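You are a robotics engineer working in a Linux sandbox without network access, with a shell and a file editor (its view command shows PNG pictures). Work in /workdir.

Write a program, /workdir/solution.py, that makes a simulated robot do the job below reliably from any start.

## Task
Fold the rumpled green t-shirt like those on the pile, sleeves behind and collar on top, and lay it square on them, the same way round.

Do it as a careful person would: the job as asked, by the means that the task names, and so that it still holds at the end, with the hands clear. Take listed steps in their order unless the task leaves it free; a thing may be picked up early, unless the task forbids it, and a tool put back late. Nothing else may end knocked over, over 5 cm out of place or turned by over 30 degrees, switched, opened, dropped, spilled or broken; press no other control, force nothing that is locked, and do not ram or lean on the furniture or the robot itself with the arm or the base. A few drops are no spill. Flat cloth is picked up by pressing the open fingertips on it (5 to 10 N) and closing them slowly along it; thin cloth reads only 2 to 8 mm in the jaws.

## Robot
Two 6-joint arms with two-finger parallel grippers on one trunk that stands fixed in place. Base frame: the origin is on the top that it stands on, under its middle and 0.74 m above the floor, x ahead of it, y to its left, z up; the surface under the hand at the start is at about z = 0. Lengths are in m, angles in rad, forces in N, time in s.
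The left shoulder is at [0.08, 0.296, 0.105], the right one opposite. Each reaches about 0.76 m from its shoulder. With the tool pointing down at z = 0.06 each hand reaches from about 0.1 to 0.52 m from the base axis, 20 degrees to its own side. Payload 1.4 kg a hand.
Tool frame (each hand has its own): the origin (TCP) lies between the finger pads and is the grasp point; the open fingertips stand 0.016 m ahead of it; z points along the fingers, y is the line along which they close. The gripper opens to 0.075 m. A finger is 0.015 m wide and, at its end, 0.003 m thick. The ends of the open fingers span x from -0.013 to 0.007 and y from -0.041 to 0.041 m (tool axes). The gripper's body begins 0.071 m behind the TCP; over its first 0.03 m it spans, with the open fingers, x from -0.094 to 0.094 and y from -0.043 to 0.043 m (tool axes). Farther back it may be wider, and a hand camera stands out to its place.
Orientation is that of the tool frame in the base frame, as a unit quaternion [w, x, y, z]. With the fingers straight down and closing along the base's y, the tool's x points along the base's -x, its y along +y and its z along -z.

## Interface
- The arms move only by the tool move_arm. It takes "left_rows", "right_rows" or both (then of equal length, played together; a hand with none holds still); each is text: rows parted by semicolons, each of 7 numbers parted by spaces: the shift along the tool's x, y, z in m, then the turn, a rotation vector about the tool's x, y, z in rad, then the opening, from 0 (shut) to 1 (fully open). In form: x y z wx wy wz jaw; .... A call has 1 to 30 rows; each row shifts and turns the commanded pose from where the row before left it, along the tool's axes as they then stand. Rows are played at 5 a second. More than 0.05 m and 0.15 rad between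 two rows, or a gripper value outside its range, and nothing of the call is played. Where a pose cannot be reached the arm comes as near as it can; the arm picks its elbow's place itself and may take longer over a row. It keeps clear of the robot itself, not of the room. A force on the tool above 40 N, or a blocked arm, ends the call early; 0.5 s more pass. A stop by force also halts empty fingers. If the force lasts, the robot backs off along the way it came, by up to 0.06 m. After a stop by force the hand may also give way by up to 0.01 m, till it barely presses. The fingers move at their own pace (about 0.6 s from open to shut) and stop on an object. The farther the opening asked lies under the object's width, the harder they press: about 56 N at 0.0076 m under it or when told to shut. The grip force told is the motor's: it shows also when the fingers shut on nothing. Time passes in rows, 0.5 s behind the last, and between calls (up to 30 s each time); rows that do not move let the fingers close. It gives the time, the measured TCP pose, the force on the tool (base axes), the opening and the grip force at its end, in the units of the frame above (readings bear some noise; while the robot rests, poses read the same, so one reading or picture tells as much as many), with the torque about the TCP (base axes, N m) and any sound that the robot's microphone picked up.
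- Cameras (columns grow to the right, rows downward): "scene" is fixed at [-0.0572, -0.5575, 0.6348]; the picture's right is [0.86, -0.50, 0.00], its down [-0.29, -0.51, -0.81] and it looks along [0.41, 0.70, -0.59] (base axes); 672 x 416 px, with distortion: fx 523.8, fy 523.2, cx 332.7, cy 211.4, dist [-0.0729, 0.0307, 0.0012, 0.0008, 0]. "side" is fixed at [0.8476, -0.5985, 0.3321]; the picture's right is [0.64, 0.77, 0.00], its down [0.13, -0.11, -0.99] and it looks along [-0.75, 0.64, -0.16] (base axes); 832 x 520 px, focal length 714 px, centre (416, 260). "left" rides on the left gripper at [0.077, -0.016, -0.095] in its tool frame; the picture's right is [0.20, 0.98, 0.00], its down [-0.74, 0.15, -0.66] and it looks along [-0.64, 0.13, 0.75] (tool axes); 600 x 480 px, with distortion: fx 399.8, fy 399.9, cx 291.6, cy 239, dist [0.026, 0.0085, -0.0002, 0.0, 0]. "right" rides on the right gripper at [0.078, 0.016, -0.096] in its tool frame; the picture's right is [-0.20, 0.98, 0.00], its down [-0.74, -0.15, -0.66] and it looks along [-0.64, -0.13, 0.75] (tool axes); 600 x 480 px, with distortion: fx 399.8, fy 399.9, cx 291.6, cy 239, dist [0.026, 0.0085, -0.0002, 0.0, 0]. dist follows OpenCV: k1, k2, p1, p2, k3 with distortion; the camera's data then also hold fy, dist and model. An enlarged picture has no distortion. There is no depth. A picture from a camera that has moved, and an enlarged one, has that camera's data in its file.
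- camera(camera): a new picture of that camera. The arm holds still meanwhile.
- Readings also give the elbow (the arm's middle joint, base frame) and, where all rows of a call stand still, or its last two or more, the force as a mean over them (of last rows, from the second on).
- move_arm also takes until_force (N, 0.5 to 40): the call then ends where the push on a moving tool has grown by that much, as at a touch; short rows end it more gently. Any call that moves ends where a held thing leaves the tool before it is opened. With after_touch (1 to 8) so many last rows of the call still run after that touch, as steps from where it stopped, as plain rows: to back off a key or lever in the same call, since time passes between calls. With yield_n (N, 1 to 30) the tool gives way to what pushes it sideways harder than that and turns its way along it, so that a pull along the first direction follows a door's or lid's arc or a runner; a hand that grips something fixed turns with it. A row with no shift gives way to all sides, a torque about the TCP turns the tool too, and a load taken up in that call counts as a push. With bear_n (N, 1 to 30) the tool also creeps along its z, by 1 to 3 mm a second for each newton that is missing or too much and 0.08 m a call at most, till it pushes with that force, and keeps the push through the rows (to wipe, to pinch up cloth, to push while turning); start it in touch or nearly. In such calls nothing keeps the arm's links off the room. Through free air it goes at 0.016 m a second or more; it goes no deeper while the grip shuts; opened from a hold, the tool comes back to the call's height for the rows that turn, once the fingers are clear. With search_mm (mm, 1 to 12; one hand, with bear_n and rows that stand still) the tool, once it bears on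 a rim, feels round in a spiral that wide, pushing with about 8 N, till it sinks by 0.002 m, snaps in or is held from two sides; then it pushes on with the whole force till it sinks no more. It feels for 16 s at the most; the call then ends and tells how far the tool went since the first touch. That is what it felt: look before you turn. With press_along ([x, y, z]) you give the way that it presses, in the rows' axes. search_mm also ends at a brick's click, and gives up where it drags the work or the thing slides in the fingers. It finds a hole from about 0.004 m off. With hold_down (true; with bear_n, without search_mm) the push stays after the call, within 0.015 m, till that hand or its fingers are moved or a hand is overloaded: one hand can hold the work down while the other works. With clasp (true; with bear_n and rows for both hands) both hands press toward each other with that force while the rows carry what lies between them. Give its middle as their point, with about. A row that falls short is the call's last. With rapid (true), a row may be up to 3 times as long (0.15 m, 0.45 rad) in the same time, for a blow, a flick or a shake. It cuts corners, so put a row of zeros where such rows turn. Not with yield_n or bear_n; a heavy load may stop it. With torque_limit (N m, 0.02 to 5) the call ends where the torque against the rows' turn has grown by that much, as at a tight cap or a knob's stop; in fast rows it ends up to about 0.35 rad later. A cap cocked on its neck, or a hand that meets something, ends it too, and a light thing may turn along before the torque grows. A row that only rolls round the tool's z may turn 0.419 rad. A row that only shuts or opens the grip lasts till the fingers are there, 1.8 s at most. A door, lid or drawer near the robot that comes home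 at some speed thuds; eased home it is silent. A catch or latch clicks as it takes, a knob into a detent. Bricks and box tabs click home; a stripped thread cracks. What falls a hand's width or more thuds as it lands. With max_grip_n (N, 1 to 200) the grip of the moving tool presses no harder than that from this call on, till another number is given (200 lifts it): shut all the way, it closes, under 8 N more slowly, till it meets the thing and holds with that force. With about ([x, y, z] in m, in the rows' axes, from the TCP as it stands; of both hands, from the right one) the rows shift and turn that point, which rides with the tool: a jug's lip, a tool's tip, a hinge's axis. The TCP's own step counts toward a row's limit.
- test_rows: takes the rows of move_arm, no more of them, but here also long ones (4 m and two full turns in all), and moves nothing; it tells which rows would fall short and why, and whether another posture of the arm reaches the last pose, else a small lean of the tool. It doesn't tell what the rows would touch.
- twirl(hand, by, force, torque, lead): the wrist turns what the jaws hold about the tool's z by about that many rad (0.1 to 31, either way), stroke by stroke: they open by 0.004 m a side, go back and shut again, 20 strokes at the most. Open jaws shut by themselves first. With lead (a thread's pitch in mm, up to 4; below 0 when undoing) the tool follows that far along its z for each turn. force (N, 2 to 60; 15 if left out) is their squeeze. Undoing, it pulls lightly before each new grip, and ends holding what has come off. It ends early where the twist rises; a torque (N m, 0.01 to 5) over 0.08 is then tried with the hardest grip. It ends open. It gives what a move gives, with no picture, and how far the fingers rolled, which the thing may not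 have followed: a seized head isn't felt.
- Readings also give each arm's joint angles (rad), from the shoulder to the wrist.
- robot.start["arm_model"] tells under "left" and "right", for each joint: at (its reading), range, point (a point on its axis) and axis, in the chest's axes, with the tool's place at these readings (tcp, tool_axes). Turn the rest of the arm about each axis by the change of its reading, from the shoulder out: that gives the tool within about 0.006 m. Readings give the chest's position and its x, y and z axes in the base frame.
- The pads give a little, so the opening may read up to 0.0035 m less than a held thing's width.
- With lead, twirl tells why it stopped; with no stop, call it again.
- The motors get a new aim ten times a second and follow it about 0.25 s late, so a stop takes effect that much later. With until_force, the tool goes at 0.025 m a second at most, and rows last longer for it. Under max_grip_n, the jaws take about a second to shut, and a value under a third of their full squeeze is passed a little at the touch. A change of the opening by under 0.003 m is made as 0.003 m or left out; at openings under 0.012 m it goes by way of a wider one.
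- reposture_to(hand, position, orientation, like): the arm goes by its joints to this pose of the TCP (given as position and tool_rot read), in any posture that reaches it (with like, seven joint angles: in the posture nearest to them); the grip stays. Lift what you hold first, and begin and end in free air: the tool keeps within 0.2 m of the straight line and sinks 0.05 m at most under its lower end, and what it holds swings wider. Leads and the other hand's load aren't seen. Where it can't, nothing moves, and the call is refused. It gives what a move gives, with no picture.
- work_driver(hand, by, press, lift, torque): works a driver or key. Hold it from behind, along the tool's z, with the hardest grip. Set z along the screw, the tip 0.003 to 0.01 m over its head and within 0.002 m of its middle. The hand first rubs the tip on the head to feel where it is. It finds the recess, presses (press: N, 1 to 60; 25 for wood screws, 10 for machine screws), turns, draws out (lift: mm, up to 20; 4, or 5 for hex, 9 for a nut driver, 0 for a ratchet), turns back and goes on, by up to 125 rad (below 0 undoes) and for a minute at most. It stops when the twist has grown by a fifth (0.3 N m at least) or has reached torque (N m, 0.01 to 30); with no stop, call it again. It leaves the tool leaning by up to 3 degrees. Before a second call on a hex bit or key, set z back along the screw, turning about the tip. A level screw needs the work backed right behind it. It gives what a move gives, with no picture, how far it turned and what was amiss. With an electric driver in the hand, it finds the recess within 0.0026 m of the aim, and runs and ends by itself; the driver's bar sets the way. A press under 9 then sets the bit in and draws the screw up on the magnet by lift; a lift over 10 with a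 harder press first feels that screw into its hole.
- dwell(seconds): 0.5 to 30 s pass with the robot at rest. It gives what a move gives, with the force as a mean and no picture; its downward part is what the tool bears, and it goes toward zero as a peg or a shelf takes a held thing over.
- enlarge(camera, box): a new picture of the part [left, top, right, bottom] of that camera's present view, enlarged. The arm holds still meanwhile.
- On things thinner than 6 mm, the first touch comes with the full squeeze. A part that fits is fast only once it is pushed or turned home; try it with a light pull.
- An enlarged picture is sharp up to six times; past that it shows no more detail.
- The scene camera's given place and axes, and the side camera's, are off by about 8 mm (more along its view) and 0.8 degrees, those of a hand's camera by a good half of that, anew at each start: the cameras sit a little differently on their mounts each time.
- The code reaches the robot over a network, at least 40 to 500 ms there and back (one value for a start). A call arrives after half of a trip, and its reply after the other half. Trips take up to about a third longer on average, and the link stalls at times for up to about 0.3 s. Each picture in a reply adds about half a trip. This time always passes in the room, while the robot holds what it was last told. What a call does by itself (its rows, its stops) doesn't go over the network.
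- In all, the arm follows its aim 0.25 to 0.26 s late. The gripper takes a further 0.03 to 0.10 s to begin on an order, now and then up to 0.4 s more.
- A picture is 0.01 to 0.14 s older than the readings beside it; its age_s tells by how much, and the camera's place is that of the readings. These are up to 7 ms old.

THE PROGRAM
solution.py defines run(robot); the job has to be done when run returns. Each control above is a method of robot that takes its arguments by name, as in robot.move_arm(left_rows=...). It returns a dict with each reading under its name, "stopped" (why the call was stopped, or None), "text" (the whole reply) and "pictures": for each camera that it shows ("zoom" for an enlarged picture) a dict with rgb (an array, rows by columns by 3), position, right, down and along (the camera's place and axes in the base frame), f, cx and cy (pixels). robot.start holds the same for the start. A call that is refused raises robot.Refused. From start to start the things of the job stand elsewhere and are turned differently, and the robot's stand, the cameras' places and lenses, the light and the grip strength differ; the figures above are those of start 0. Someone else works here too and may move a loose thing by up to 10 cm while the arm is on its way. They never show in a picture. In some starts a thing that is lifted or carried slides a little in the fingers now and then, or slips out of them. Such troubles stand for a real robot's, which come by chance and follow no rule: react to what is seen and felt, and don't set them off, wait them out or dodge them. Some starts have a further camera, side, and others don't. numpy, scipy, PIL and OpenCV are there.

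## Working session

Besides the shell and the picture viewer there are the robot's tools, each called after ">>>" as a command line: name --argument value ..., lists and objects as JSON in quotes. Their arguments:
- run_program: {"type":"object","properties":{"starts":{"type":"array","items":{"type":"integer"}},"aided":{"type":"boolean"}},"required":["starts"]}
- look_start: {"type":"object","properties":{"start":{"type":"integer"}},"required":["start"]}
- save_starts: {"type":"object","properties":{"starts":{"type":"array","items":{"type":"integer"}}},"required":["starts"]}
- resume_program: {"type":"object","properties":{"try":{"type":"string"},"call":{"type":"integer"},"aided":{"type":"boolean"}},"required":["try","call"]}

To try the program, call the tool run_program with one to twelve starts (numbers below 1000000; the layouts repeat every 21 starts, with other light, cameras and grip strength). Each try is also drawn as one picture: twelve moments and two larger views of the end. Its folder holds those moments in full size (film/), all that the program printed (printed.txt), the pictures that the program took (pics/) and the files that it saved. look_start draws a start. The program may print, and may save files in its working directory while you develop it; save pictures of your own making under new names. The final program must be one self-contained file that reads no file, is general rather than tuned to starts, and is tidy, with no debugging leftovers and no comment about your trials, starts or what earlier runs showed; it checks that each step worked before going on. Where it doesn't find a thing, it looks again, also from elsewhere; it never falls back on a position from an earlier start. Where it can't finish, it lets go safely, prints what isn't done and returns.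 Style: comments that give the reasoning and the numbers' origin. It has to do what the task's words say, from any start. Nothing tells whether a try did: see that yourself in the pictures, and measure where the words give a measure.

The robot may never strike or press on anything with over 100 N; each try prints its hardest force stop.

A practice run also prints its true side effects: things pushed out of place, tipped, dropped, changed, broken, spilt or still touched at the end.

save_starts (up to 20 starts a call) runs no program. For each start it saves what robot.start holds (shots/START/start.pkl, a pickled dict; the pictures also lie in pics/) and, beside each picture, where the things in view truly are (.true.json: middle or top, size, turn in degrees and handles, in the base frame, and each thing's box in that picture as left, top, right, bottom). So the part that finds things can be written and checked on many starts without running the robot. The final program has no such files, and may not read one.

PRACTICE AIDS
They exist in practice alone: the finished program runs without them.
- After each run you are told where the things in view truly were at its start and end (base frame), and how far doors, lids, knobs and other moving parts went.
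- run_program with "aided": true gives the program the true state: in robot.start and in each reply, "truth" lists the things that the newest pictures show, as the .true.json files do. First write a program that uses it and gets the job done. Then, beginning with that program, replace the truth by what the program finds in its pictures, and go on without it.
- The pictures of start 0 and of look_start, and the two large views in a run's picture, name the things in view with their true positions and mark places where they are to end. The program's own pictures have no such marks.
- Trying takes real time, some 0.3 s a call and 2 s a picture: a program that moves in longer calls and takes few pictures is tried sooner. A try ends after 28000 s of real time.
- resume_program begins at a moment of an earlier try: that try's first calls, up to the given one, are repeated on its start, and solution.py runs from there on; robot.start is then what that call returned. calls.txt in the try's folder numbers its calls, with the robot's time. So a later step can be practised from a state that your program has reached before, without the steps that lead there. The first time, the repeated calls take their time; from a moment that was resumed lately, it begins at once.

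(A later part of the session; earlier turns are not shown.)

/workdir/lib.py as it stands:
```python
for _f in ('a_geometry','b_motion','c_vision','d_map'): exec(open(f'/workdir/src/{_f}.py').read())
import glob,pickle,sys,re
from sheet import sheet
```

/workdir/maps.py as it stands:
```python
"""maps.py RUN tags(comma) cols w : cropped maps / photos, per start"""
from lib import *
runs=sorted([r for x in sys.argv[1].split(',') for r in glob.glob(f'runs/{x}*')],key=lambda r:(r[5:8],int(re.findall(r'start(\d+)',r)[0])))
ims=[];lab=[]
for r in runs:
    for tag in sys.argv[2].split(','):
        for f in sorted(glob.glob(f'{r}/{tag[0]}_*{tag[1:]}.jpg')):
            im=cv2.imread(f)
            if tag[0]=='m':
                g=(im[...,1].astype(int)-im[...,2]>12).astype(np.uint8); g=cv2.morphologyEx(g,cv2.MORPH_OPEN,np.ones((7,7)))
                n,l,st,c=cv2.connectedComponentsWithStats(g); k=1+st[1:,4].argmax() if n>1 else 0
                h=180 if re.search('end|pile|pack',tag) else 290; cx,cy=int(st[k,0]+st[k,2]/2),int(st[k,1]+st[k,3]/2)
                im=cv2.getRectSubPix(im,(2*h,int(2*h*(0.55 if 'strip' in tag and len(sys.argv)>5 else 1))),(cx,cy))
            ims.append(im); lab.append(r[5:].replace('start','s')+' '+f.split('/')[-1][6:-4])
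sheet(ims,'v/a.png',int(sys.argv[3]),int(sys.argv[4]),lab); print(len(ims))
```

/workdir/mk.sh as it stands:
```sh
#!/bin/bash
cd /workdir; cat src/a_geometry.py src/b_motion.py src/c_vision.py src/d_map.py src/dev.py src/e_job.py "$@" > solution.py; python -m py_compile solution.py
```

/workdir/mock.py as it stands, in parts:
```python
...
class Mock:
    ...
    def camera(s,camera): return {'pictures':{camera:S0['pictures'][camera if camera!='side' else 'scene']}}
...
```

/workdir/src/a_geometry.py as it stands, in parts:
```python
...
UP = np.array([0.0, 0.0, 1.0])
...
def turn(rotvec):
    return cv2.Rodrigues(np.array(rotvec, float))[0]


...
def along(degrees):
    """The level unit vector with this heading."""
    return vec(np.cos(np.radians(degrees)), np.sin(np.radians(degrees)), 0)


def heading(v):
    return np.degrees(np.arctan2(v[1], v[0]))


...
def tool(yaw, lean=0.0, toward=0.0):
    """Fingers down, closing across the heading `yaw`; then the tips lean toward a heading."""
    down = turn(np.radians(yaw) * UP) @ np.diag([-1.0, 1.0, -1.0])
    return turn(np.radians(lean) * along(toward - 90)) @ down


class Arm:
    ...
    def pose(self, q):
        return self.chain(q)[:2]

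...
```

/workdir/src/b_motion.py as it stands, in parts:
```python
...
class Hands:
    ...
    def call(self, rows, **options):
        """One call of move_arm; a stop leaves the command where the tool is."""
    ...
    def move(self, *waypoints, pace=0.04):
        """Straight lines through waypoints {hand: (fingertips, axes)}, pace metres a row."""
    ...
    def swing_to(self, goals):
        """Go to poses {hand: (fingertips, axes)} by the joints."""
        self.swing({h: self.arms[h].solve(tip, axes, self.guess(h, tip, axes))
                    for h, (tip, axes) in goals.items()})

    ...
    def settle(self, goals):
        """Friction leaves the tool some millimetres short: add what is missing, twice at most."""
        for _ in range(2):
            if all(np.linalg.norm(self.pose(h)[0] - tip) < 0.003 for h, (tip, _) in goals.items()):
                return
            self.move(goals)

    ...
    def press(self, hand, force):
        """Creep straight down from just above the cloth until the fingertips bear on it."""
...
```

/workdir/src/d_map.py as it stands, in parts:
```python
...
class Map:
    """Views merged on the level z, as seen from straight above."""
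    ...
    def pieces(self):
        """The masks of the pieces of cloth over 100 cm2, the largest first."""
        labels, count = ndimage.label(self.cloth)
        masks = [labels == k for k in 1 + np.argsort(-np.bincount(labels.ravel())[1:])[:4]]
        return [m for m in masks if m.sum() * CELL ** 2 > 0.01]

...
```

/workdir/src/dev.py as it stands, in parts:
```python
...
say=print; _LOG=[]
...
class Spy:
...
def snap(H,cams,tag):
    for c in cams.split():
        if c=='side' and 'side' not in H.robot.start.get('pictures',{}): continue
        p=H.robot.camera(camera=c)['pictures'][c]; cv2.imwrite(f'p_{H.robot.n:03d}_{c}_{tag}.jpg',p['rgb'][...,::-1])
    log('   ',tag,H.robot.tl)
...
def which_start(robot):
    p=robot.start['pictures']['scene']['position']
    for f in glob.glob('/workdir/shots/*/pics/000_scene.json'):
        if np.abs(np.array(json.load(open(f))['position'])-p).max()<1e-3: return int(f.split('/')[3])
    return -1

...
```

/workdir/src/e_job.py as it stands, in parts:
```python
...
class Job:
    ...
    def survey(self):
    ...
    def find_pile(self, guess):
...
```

View /workdir/v/a.png

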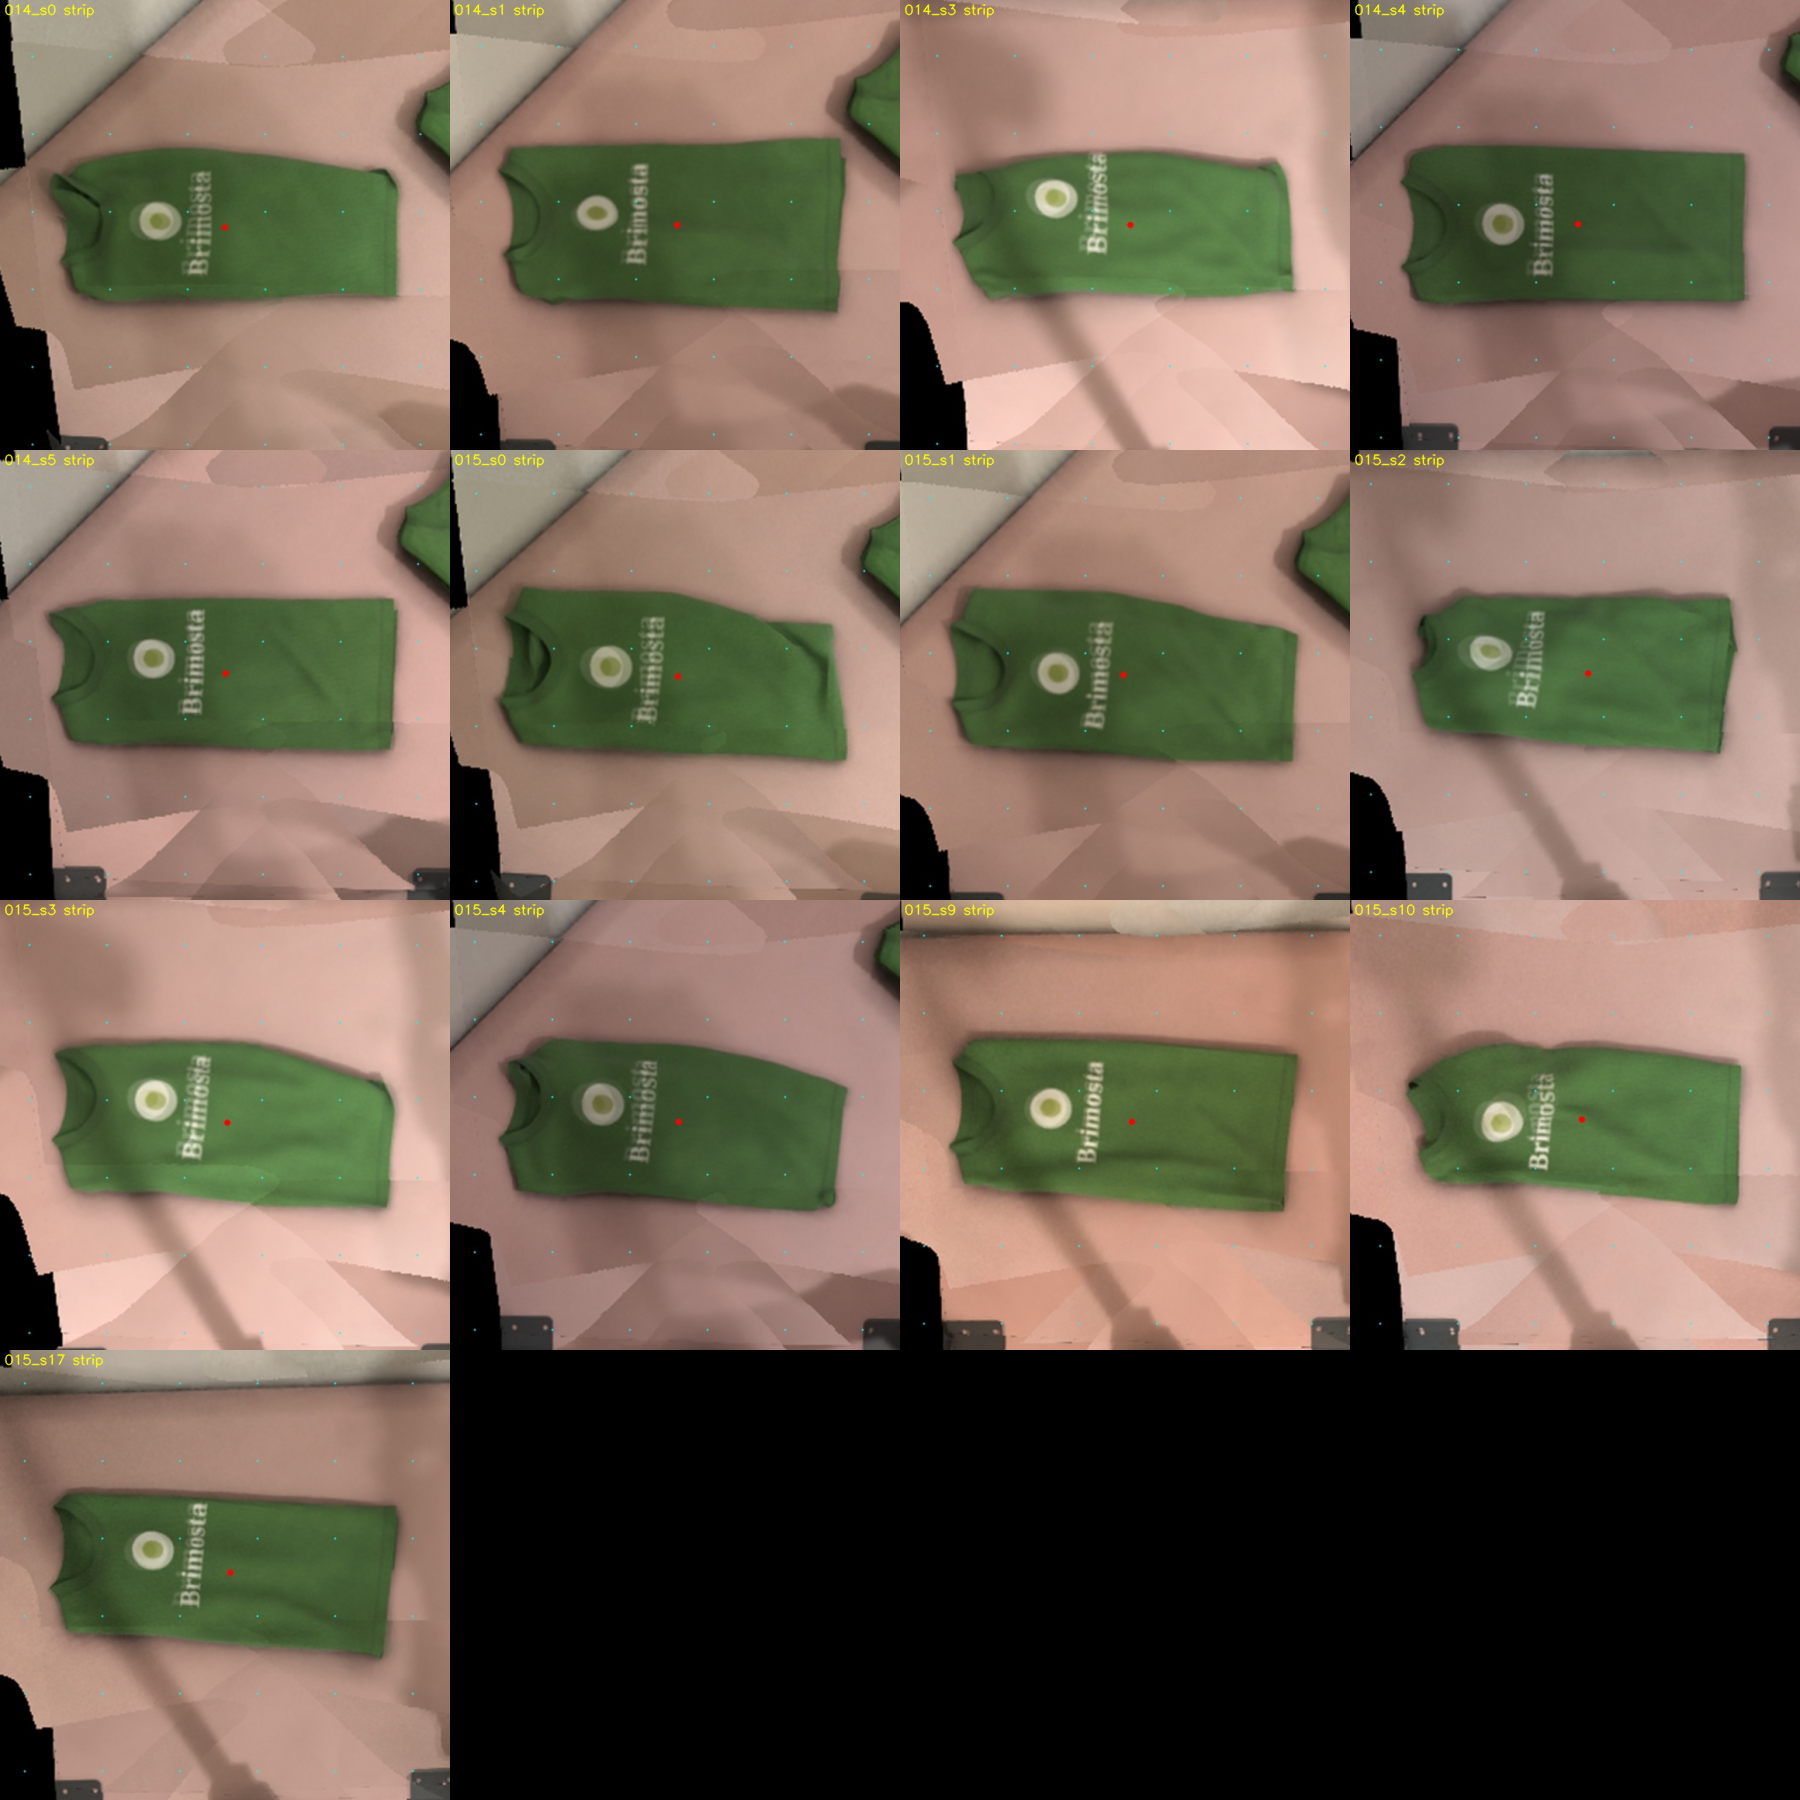

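```bash
cd /workdir && for r in 016 017 018 019 020 021 022 023 024; do ls runs/${r}_*/ | grep jpg | tr '\n' ' '; echo; cat runs/${r}_*/printed.txt | cut -c1-220; done; python maps.py 016,017,018,019,020,021,022,023,024 mpack,mend,mhalf,mtuck 5 380
```

```text
p_011_scene_up.jpg p_012_side_up.jpg p_013_left_up.jpg p_014_right_up.jpg 
015_start9 0.0016 {'h': 0.07}
TROUBLE a pose was out of reach
p_011_scene_up.jpg p_012_side_up.jpg p_013_left_up.jpg p_014_right_up.jpg 
015_start17 0.0007 {'h': 0.13}
TROUBLE a pose was out of reach
m_021_end.jpg p_012_scene_mid.jpg p_013_side_mid.jpg p_021_rawend.jpg p_022_scene_end.jpg 
015_start17 0.001 {'h': 0.13}
{'left': 0.0035, 'right': 0.0035} c [[229, -91, 16], [224, -282, 16], [409, -281, 34], [451, -95, 4]] own [[263, -219, 1], [366, -245, 1], [380, -152, 1], [332, -154, 7]] neck [344, -77, 3] open 0.33 top 0.045
state 22
m_021_end.jpg p_012_scene_mid.jpg p_013_side_mid.jpg p_021_rawend.jpg p_022_scene_end.jpg 
015_start9 0.0016 {'h': 0.07}
{'left': 0.0043, 'right': 0.0031} c [[244, -132, 13], [205, -337, 2], [403, -393, 13], [426, -134, 10]] own [[250, -344, 2], [356, -384, 2], [332, -228, 1], [347, -208, 7]] neck [349, -123, 2] open 0.34 top 0.046
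state 22
m_018_tuck.jpg m_038_end.jpg p_010_side_mid.jpg p_014_side_mid.jpg p_029_side_mid.jpg p_033_side_mid.jpg p_038_rawend.jpg p_039_scene_end.jpg 
015_start17 0.001 {'total': 0.43}
tucked -0.06 0.385 -0.117 0.07
({'left': 0.0012, 'right': 0.002}, {'left': 0.0027, 'right': 0.0039}) c [[299, -149, 16], [274, -404, 2], [420, -410, 29], [474, -173, 3]] own [[274, -404, 2], [410, -280, 7], [361, -258, 1], [384, -236, 5]] neck [405, -
state 39
m_019_tuck.jpg m_040_end.jpg p_011_side_mid.jpg p_015_side_mid.jpg p_031_side_mid.jpg p_035_side_mid.jpg p_040_rawend.jpg p_041_scene_end.jpg 
015_start9 0.0016 {'total': 0.425, 'h2': 0.06}
tucked -0.061 0.315 -0.115 0.124
({'left': 0.0026, 'right': 0.0019}, {'left': 0.0031, 'right': 0.0043}) c [[310, 18, 14], [213, -265, 17], [415, -280, 19], [485, -22, 10]] own [[224, -180, 12], [403, -224, 1], [371, -94, 1], [395, -77, 6]] neck [414, 4,
state 41
m_019_pack.jpg p_011_side_mid.jpg p_015_side_mid.jpg p_033_scene_up.jpg p_034_side_up.jpg p_035_left_up.jpg p_036_right_up.jpg 
015_start17 0.001 {'s': 0.05, 'il': 0.035, 'ir': 0.022, 'wl': 0.04, 'wr': 0.06}
{'left': 0.0023, 'right': 0.0023} 0.26571812025964275 c [[263, 42, 19], [254, -166, 15], [404, -187, 32], [514, 1, 6]] own [[240, -6, 5], [426, -26, 2], [408, 6, 1], [286, 3, 3]] neck [388, 59, 2] open 0.39 top 0.044
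state 19
{'left': 0.0031, 'right': 0.0047} c [[221, -11, 8], [216, -162, 183], [479, -192, 177], [466, -56, 1]] own [[235, -25, 5], [434, -39, 2], [476, -142, 171], [241, -115, 146]] neck [373, -107, 249] open 0.3 top 0.269
TROUBLE a pose was out of reach
m_020_pack.jpg p_010_side_mid.jpg p_011_left_mid.jpg p_012_right_mid.jpg p_016_side_mid.jpg 
015_start17 0.001 {'w': 0.07, 'inset': 0.028}
{'left': 0.0047, 'right': 0.0047} 0.25402212614384595 c [[240, 19, 10], [257, -161, 22], [413, -177, 39], [492, 0, 20]] own [[257, 18, 9], [387, -3, 10], [386, 12, 1], [333, -19, 7]] neck [368, 38, 2] open 0.32 top 0.046
state 20
m_021_pack.jpg p_011_side_mid.jpg p_012_left_mid.jpg p_013_right_mid.jpg p_017_side_mid.jpg 
015_start9 0.0016 {'w': 0.055, 'inset': 0.035}
{'left': 0.0065, 'right': 0.0024} 0.2535813262747107 c [[226, 24, 7], [249, -174, 25], [429, -160, 34], [494, 24, 5]] own [[241, -35, 11], [428, -26, 2], [398, 4, 1], [316, -18, 1]] neck [351, 52, 2] open 0.36 top 0.051
state 21
9
```

View /workdir/v/a.png

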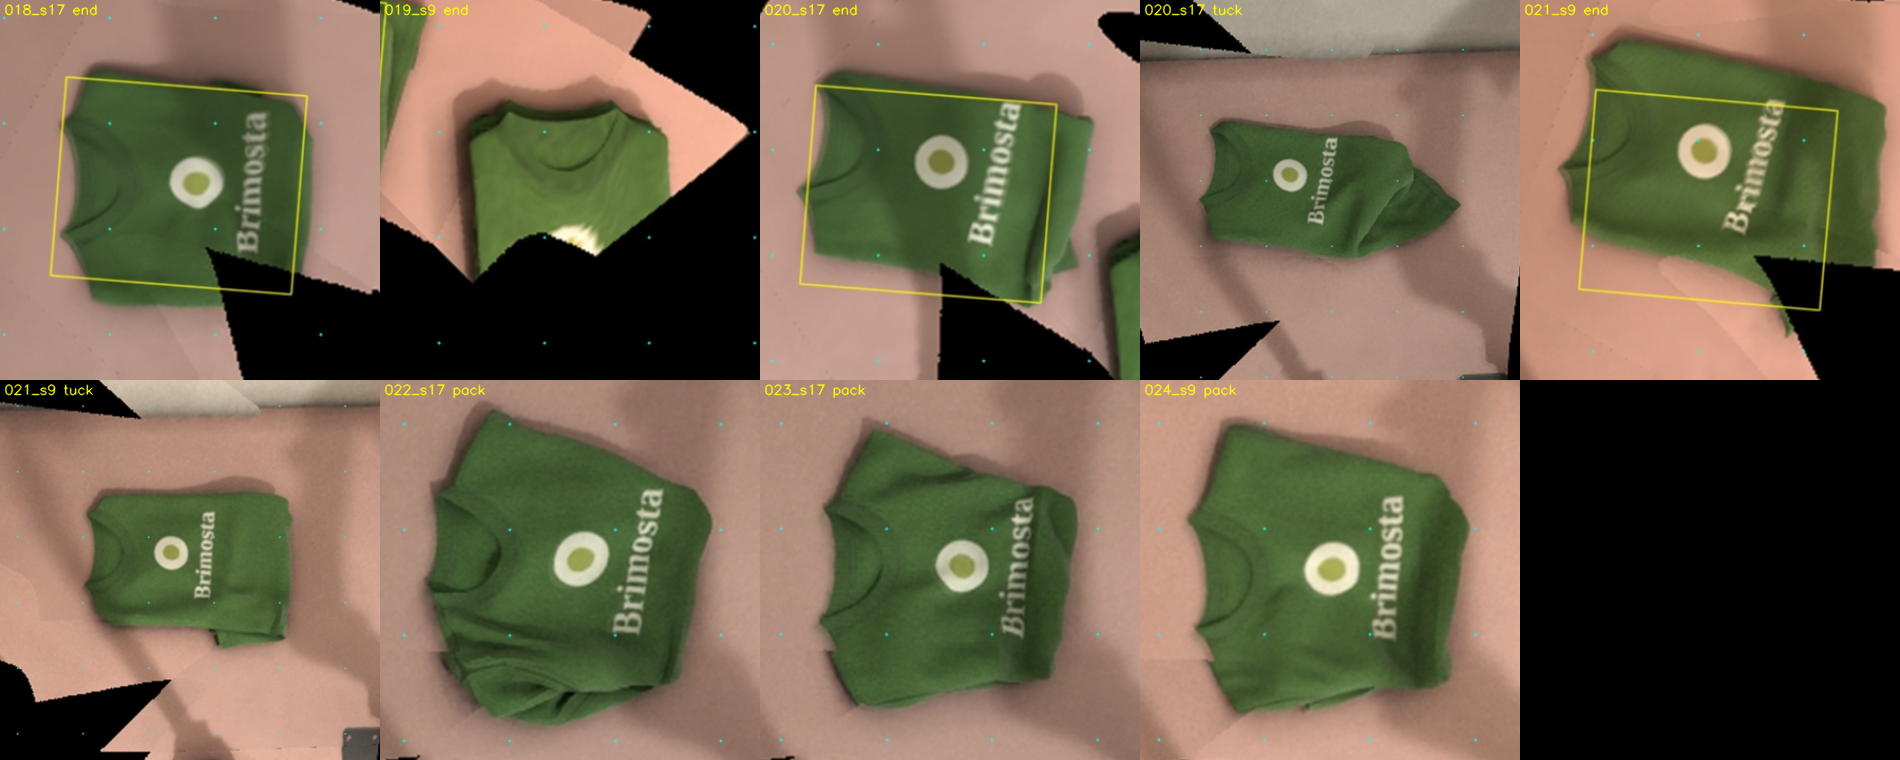

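```bash
cd /workdir
cat > src/x21.py <<'E'
def piles(robot):
    L = robot.camera(camera='scene'); T = L['truth']; T = T['things'] if isinstance(T, dict) else T
    return [(t['centre'], t['yaw'], t['tilt']) for t in T if t['name'].startswith('folded')]
def run(robot):
    robot = Spy(robot); J = Job(robot); H = robot.H = J.hands; k = which_start(robot)
    views = J.survey(); m = Map(views)
    pc = m.pieces()[1]; P, _, _ = J.find_pile(m.points[pc].mean(0)); say(P.origin, P.yaw, piles(robot))
    h = 'right'; foot = H.arms[h].foot
    def T(p, yaw, lean=0): return {h: (p, tool(yaw, lean, yaw))}
    try:
        az = heading(P.origin - foot); lean = 20 if P.yaw > 20 else 0
        H.swing_to(T(P(0, 0, 0.14), az, lean)); H.move(T(P(0, 0, 0.06), az, lean)); H.press(h, 8)
        p = H.pose(h)[0]; R = H.aimed[h]; rows = []
        d = along(P.yaw + 85) * 0.01; w = np.radians(2) * UP
        for i in range(10):
            rows.append([*(d @ R), *(w @ R), 1.0]); R = turn(w) @ R
        H.call({h: rows}, bear_n=8, press_along=[float(x) for x in -UP @ H.aimed[h]]); H.aimed[h] = R
        say('top', (H.pose(h)[0] - p).round(3), piles(robot))
        H.move({h: (H.pose(h)[0] + 0.08 * UP, H.pose(h)[1])})
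        Q, _, _ = J.find_pile(P(0, 0.1)); say(Q.origin, Q.yaw)
        H.swing_to(T(Q(0, 0.135, 0.12), Q.yaw - 90, 20)); H.move(T(Q(0, 0.135, 0.01), Q.yaw - 90, 20)); H.settle(T(Q(0, 0.135, 0.01), Q.yaw - 90, 20))
        H.move(T(Q(0, 0.097, 0.01), Q.yaw - 90, 20), T(P(0, 0.097, 0.01), P.yaw - 90, 20), pace=0.012); snap(H, 'scene side right', 'push')
        say('side', piles(robot))
        H.move(T(P(0, 0.125, 0.015), P.yaw - 90, 20), T(P(0, 0.13, 0.12), P.yaw - 90, 20))
        Q, _, _ = J.find_pile(P(0, 0)); say(Q.origin, Q.yaw)
        if k in (3, 4):
            H.swing_to(T(Q(0, -0.135, 0.12), Q.yaw - 90)); H.move(T(Q(0, -0.135, 0.01), Q.yaw - 90)); H.settle(T(Q(0, -0.135, 0.01), Q.yaw - 90))
            H.move(T(Q(0, -0.01, 0.01), Q.yaw - 90), pace=0.012); snap(H, 'scene side right', 'push'); say('pull', piles(robot))
            H.move(T(Q(0, -0.04, 0.015), P.yaw - 90), T(Q(0, -0.04, 0.12), P.yaw - 90))
    except Exception as e: say('TROUBLE', repr(e)); snap(H, 'scene', 'trouble')
E
./mk.sh src/x21.py
```

```text
(no output)
```

>>> run_program --starts '[0,3,4,9]' --aided true

```text
start 0: the program ran to its end; ended at 102 s after 58 calls; force stops 0; side effects: tee pile was pushed out of place; picture: runs/027_start0/film.png
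truly, at the start (base frame, m): green t-shirt middle [0.252, 0.024, 0.009], its own corners (two of the hem, then the upper outer ends) [[0.054, 0.009, 0.002], [0.245, -0.136, 0.002], [0.403, -0.12, 0.002], [0.18, 0.248, 0.003]], the middle of its top edge [0.404, 0.105, 0.002], 64% lying open; folded green t-shirt middle [0.506, -0.296, 0.031], turned -44.0 degrees; folded green t-shirt middle [0.519, -0.294, 0.01], turned -46.0 degrees
truly, at the end (base frame, m): green t-shirt middle [0.252, 0.024, 0.009], its own corners (two of the hem, then the upper outer ends) [[0.054, 0.009, 0.002], [0.245, -0.136, 0.002], [0.403, -0.12, 0.002], [0.18, 0.248, 0.003]], the middle of its top edge [0.404, 0.105, 0.002], 64% lying open; folded green t-shirt middle [0.571, -0.211, 0.031], turned -25.0 degrees; folded green t-shirt middle [0.564, -0.21, 0.01], turned -28.0 degrees
[ 0.49062803 -0.33041531  0.        ] 42.9546012878418 [([0.506, -0.296, 0.031], -44.0, 0), ([0.519, -0.294, 0.01], -46.0, 0)]
top [-0.026  0.073  0.001] [([0.476, -0.233, 0.029], -30.0, 0), ([0.485, -0.223, 0.01], -33.0, 0)]
[ 0.41314325 -0.21335188  0.        ] 131.58341598510742
side [([0.564, -0.21, 0.01], -28.0, 0), ([0.571, -0.211, 0.031], -25.0, 0)]
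[ 0.5584166  -0.24587911  0.        ] 61.189208984375

start 3: the program ran to its end; ended at 129 s after 68 calls; force stops 0; side effects: tee pile was pushed out of place; picture: runs/027_start3/film.png
truly, at the start (base frame, m): green t-shirt middle [0.274, -0.023, 0.009], its own corners (two of the hem, then the upper outer ends) [[0.162, 0.141, 0.002], [0.131, -0.097, 0.002], [0.224, -0.226, 0.002], [0.432, 0.151, 0.003]], the middle of its top edge [0.42, -0.115, 0.002], 64% lying open; folded green t-shirt middle [0.298, -0.417, 0.031], turned -89.0 degrees; folded green t-shirt middle [0.309, -0.424, 0.01], turned -91.0 degrees
truly, at the end (base frame, m): green t-shirt middle [0.272, -0.027, 0.008], its own corners (two of the hem, then the upper outer ends) [[0.162, 0.141, 0.002], [0.128, -0.096, 0.002], [0.227, -0.242, 0.002], [0.432, 0.151, 0.002]], the middle of its top edge [0.42, -0.115, 0.002], 66% lying open; folded green t-shirt middle [0.307, -0.342, 0.031], turned -84.0 degrees; folded green t-shirt middle [0.326, -0.339, 0.01], turned -85.0 degrees
[ 0.289      -0.42199999  0.        ] 0.0 [([0.298, -0.417, 0.031], -89.0, 0), ([0.309, -0.424, 0.01], -91.0, 0)]
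top [0.016 0.087 0.   ] [([0.312, -0.335, 0.028], -70.0, 0), ([0.325, -0.337, 0.01], -73.0, 0)]
[ 0.30083811 -0.33826327  0.        ] 19.746850967407227
side [([0.335, -0.416, 0.01], -88.0, 0), ([0.318, -0.427, 0.031], -88.0, 0)]
[ 0.30714387 -0.4334887   0.        ] 4.513998985290527
pull [([0.326, -0.339, 0.01], -85.0, 0), ([0.307, -0.342, 0.031], -84.0, 0)]

start 4: the program ran to its end; ended at 104 s after 62 calls; force stops 1, the hardest at 40 N; side effects: none; picture: runs/027_start4/film.png
truly, at the start (base frame, m): green t-shirt middle [0.243, 0.03, 0.009], its own corners (two of the hem, then the upper outer ends) [[0.047, 0.069, 0.002], [0.193, -0.122, 0.002], [0.349, -0.15, 0.002], [0.233, 0.265, 0.003]], the middle of its top edge [0.41, 0.068, 0.002], 63% lying open; folded green t-shirt middle [0.541, -0.331, 0.031], turned -44.0 degrees; folded green t-shirt middle [0.554, -0.329, 0.01], turned -46.0 degrees
truly, at the end (base frame, m): green t-shirt middle [0.243, 0.03, 0.009], its own corners (two of the hem, then the upper outer ends) [[0.047, 0.069, 0.002], [0.193, -0.122, 0.002], [0.349, -0.15, 0.002], [0.233, 0.265, 0.003]], the middle of its top edge [0.41, 0.068, 0.002], 63% lying open; folded green t-shirt middle [0.56, -0.316, 0.031], turned -35.0 degrees; folded green t-shirt middle [0.559, -0.295, 0.01], turned -36.0 degrees
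[ 0.55456167 -0.34514299  0.        ] 45.97101593017578 [([0.541, -0.331, 0.031], -44.0, 0), ([0.554, -0.329, 0.01], -46.0, 0)]
top [-0.027  0.072  0.002] [([0.512, -0.268, 0.029], -30.0, 0), ([0.522, -0.259, 0.01], -33.0, 0)]
[ 0.51739997 -0.27320004  0.        ] 63.43495178222656
side [([0.559, -0.294, 0.01], -36.0, 0), ([0.56, -0.316, 0.031], -35.0, 0)]
[ 0.57229191 -0.33084863  0.        ] 53.97260284423828
TROUBLE Trouble('stopped in row 7 (right hand): the force on the tool passed its limit at 40 N (the readings are from after the stop); the commanded pose is now the measured one')

start 9: the program ran to its end; ended at 101 s after 52 calls; force stops 0; side effects: tee pile was pushed out of place; picture: runs/027_start9/film.png
truly, at the start (base frame, m): green t-shirt middle [0.221, -0.092, 0.009], its own corners (two of the hem, then the upper outer ends) [[0.087, 0.056, 0.002], [0.09, -0.184, 0.002], [0.199, -0.3, 0.002], [0.354, 0.102, 0.003]], the middle of its top edge [0.378, -0.162, 0.002], 64% lying open; folded green t-shirt middle [0.198, -0.517, 0.031], turned -89.0 degrees; folded green t-shirt middle [0.209, -0.524, 0.01], turned -91.0 degrees
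truly, at the end (base frame, m): green t-shirt middle [0.221, -0.092, 0.009], its own corners (two of the hem, then the upper outer ends) [[0.087, 0.056, 0.002], [0.09, -0.184, 0.002], [0.199, -0.3, 0.002], [0.354, 0.102, 0.003]], the middle of its top edge [0.378, -0.162, 0.002], 64% lying open; folded green t-shirt middle [0.223, -0.436, 0.031], turned -70.0 degrees; folded green t-shirt middle [0.236, -0.438, 0.01], turned -73.0 degrees
[ 0.20999999 -0.51899999  0.        ] 0.0 [([0.198, -0.517, 0.031], -89.0, 0), ([0.209, -0.524, 0.01], -91.0, 0)]
top [ 0.026  0.084 -0.002] [([0.224, -0.438, 0.028], -71.0, 0), ([0.237, -0.439, 0.01], -73.0, 0)]
[ 0.23403607 -0.43729386  0.        ] 21.03750991821289
TROUBLE Trouble('a pose was out of reach')
```

```bash
cd /workdir && python maps.py 027 mpile,ppush 6 320; grep -h "^pile" runs/026*/log.txt; tail -12 runs/027_start9/log.txt | cut -c1-250
```

```text
23
pile [ 0.49350008 -0.33050004  0.        ] 45.0 0.2135462611913681 0.1810193657875061 0.020343482050024946
pile [ 0.49762776 -0.29804021  0.        ] 45.97102355957031 0.214162677526474 0.17869260907173157 0.00047725246362980756
pile [ 0.30199999 -0.41799998  0.        ] 0.0 0.21599996089935303 0.17999997735023499 0.006082743010811179
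pile [ 0.51300001 -0.30500004  0.        ] 45.0 0.2121320366859436 0.1810193806886673 0.02497935596452243
pile [ 0.51618528 -0.2913729   0.        ] 46.97493362426758 0.21385803818702698 0.17915725708007812 0.0018131559896317402
pile [ 0.30933148 -0.42192072  0.        ] 1.3639304637908936 0.21527230739593506 0.1802346110343933 0.005123075671603387
pile [ 0.51900005 -0.30200011  0.        ] 45.00005340576172 0.2135462462902069 0.1796051561832428 0.021566279539961455
pile [ 0.51300001 -0.31300008  0.        ] 45.0 0.2121320366859436 0.1781909465789795 0.0232736003147093
pile [ 0.51318169 -0.29999447  0.        ] 46.735713958740234 0.21374811232089996 0.17888018488883972 0.001581926282153648
pile [ 0.49700004 -0.31000006  0.        ] 45.0 0.2135462760925293 0.1796051263809204 0.02273864075643071
[42] 6s t=85.6 n=10 {'bear_n': 8}  | r [ 240 -438   38] F[ 2 -8 10] g74.6/0
[44] 3s t=87.4 n=3   | r [ 224 -419  103] F[-1  1 -2] g74.9/0
[45] 4s t=92.2 n=20   | l [254 301 298] F[1 1 2] g74.9/0 | r [ 197 -437  219] F[ 1 -1  1] g74.9/0
[47] 1s t=93.8 n=2   | l [254 301 298] F[0 0 1] g74.9/0 | r [ 216 -436  230] F[-2  0 -2] g74.9/0
pile [ 0.23403607 -0.43729386  0.        ] 21.03750991821289 0.2130899727344513 0.17676129937171936 0.0014132232040306302
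    pile c [[345, 112, 3], [87, 56, 2], [186, -301, 3], [389, -181, 7]] own [[87, 56, 2], [90, -184, 2], [199, -300, 2], [354, 102, 3]] neck [378, -162, 2] open 0.64 top 0.051
[49] 4s t=98.3 n=16   | r [ 188 -313  124] F[ 0 -2  0] g74.9/0
[50] 1s t=99.3 n=3   | r [ 187 -313   92] F[1 2 2] g74.9/0
     >> right hand out of reach, approached as far as the arm can: row 1 (row 1: the arm would meet the robot's body; short by 0.005 m and 0.0 rad)
[51] 1s t=100.2 n=3   | r [ 186 -312   91] F[1 0 1] g74.9/0
     >> right hand out of reach, approached as far as the arm can: row 1 (row 1: the arm would meet the robot's body; short by 0.026 m and 0.035 rad)
    trouble c [[345, 112, 3], [87, 56, 2], [186, -301, 3], [389, -181, 7]] own [[87, 56, 2], [90, -184, 2], [199, -300, 2], [354, 102, 3]] neck [378, -162, 2] open 0.64 top 0.051
```

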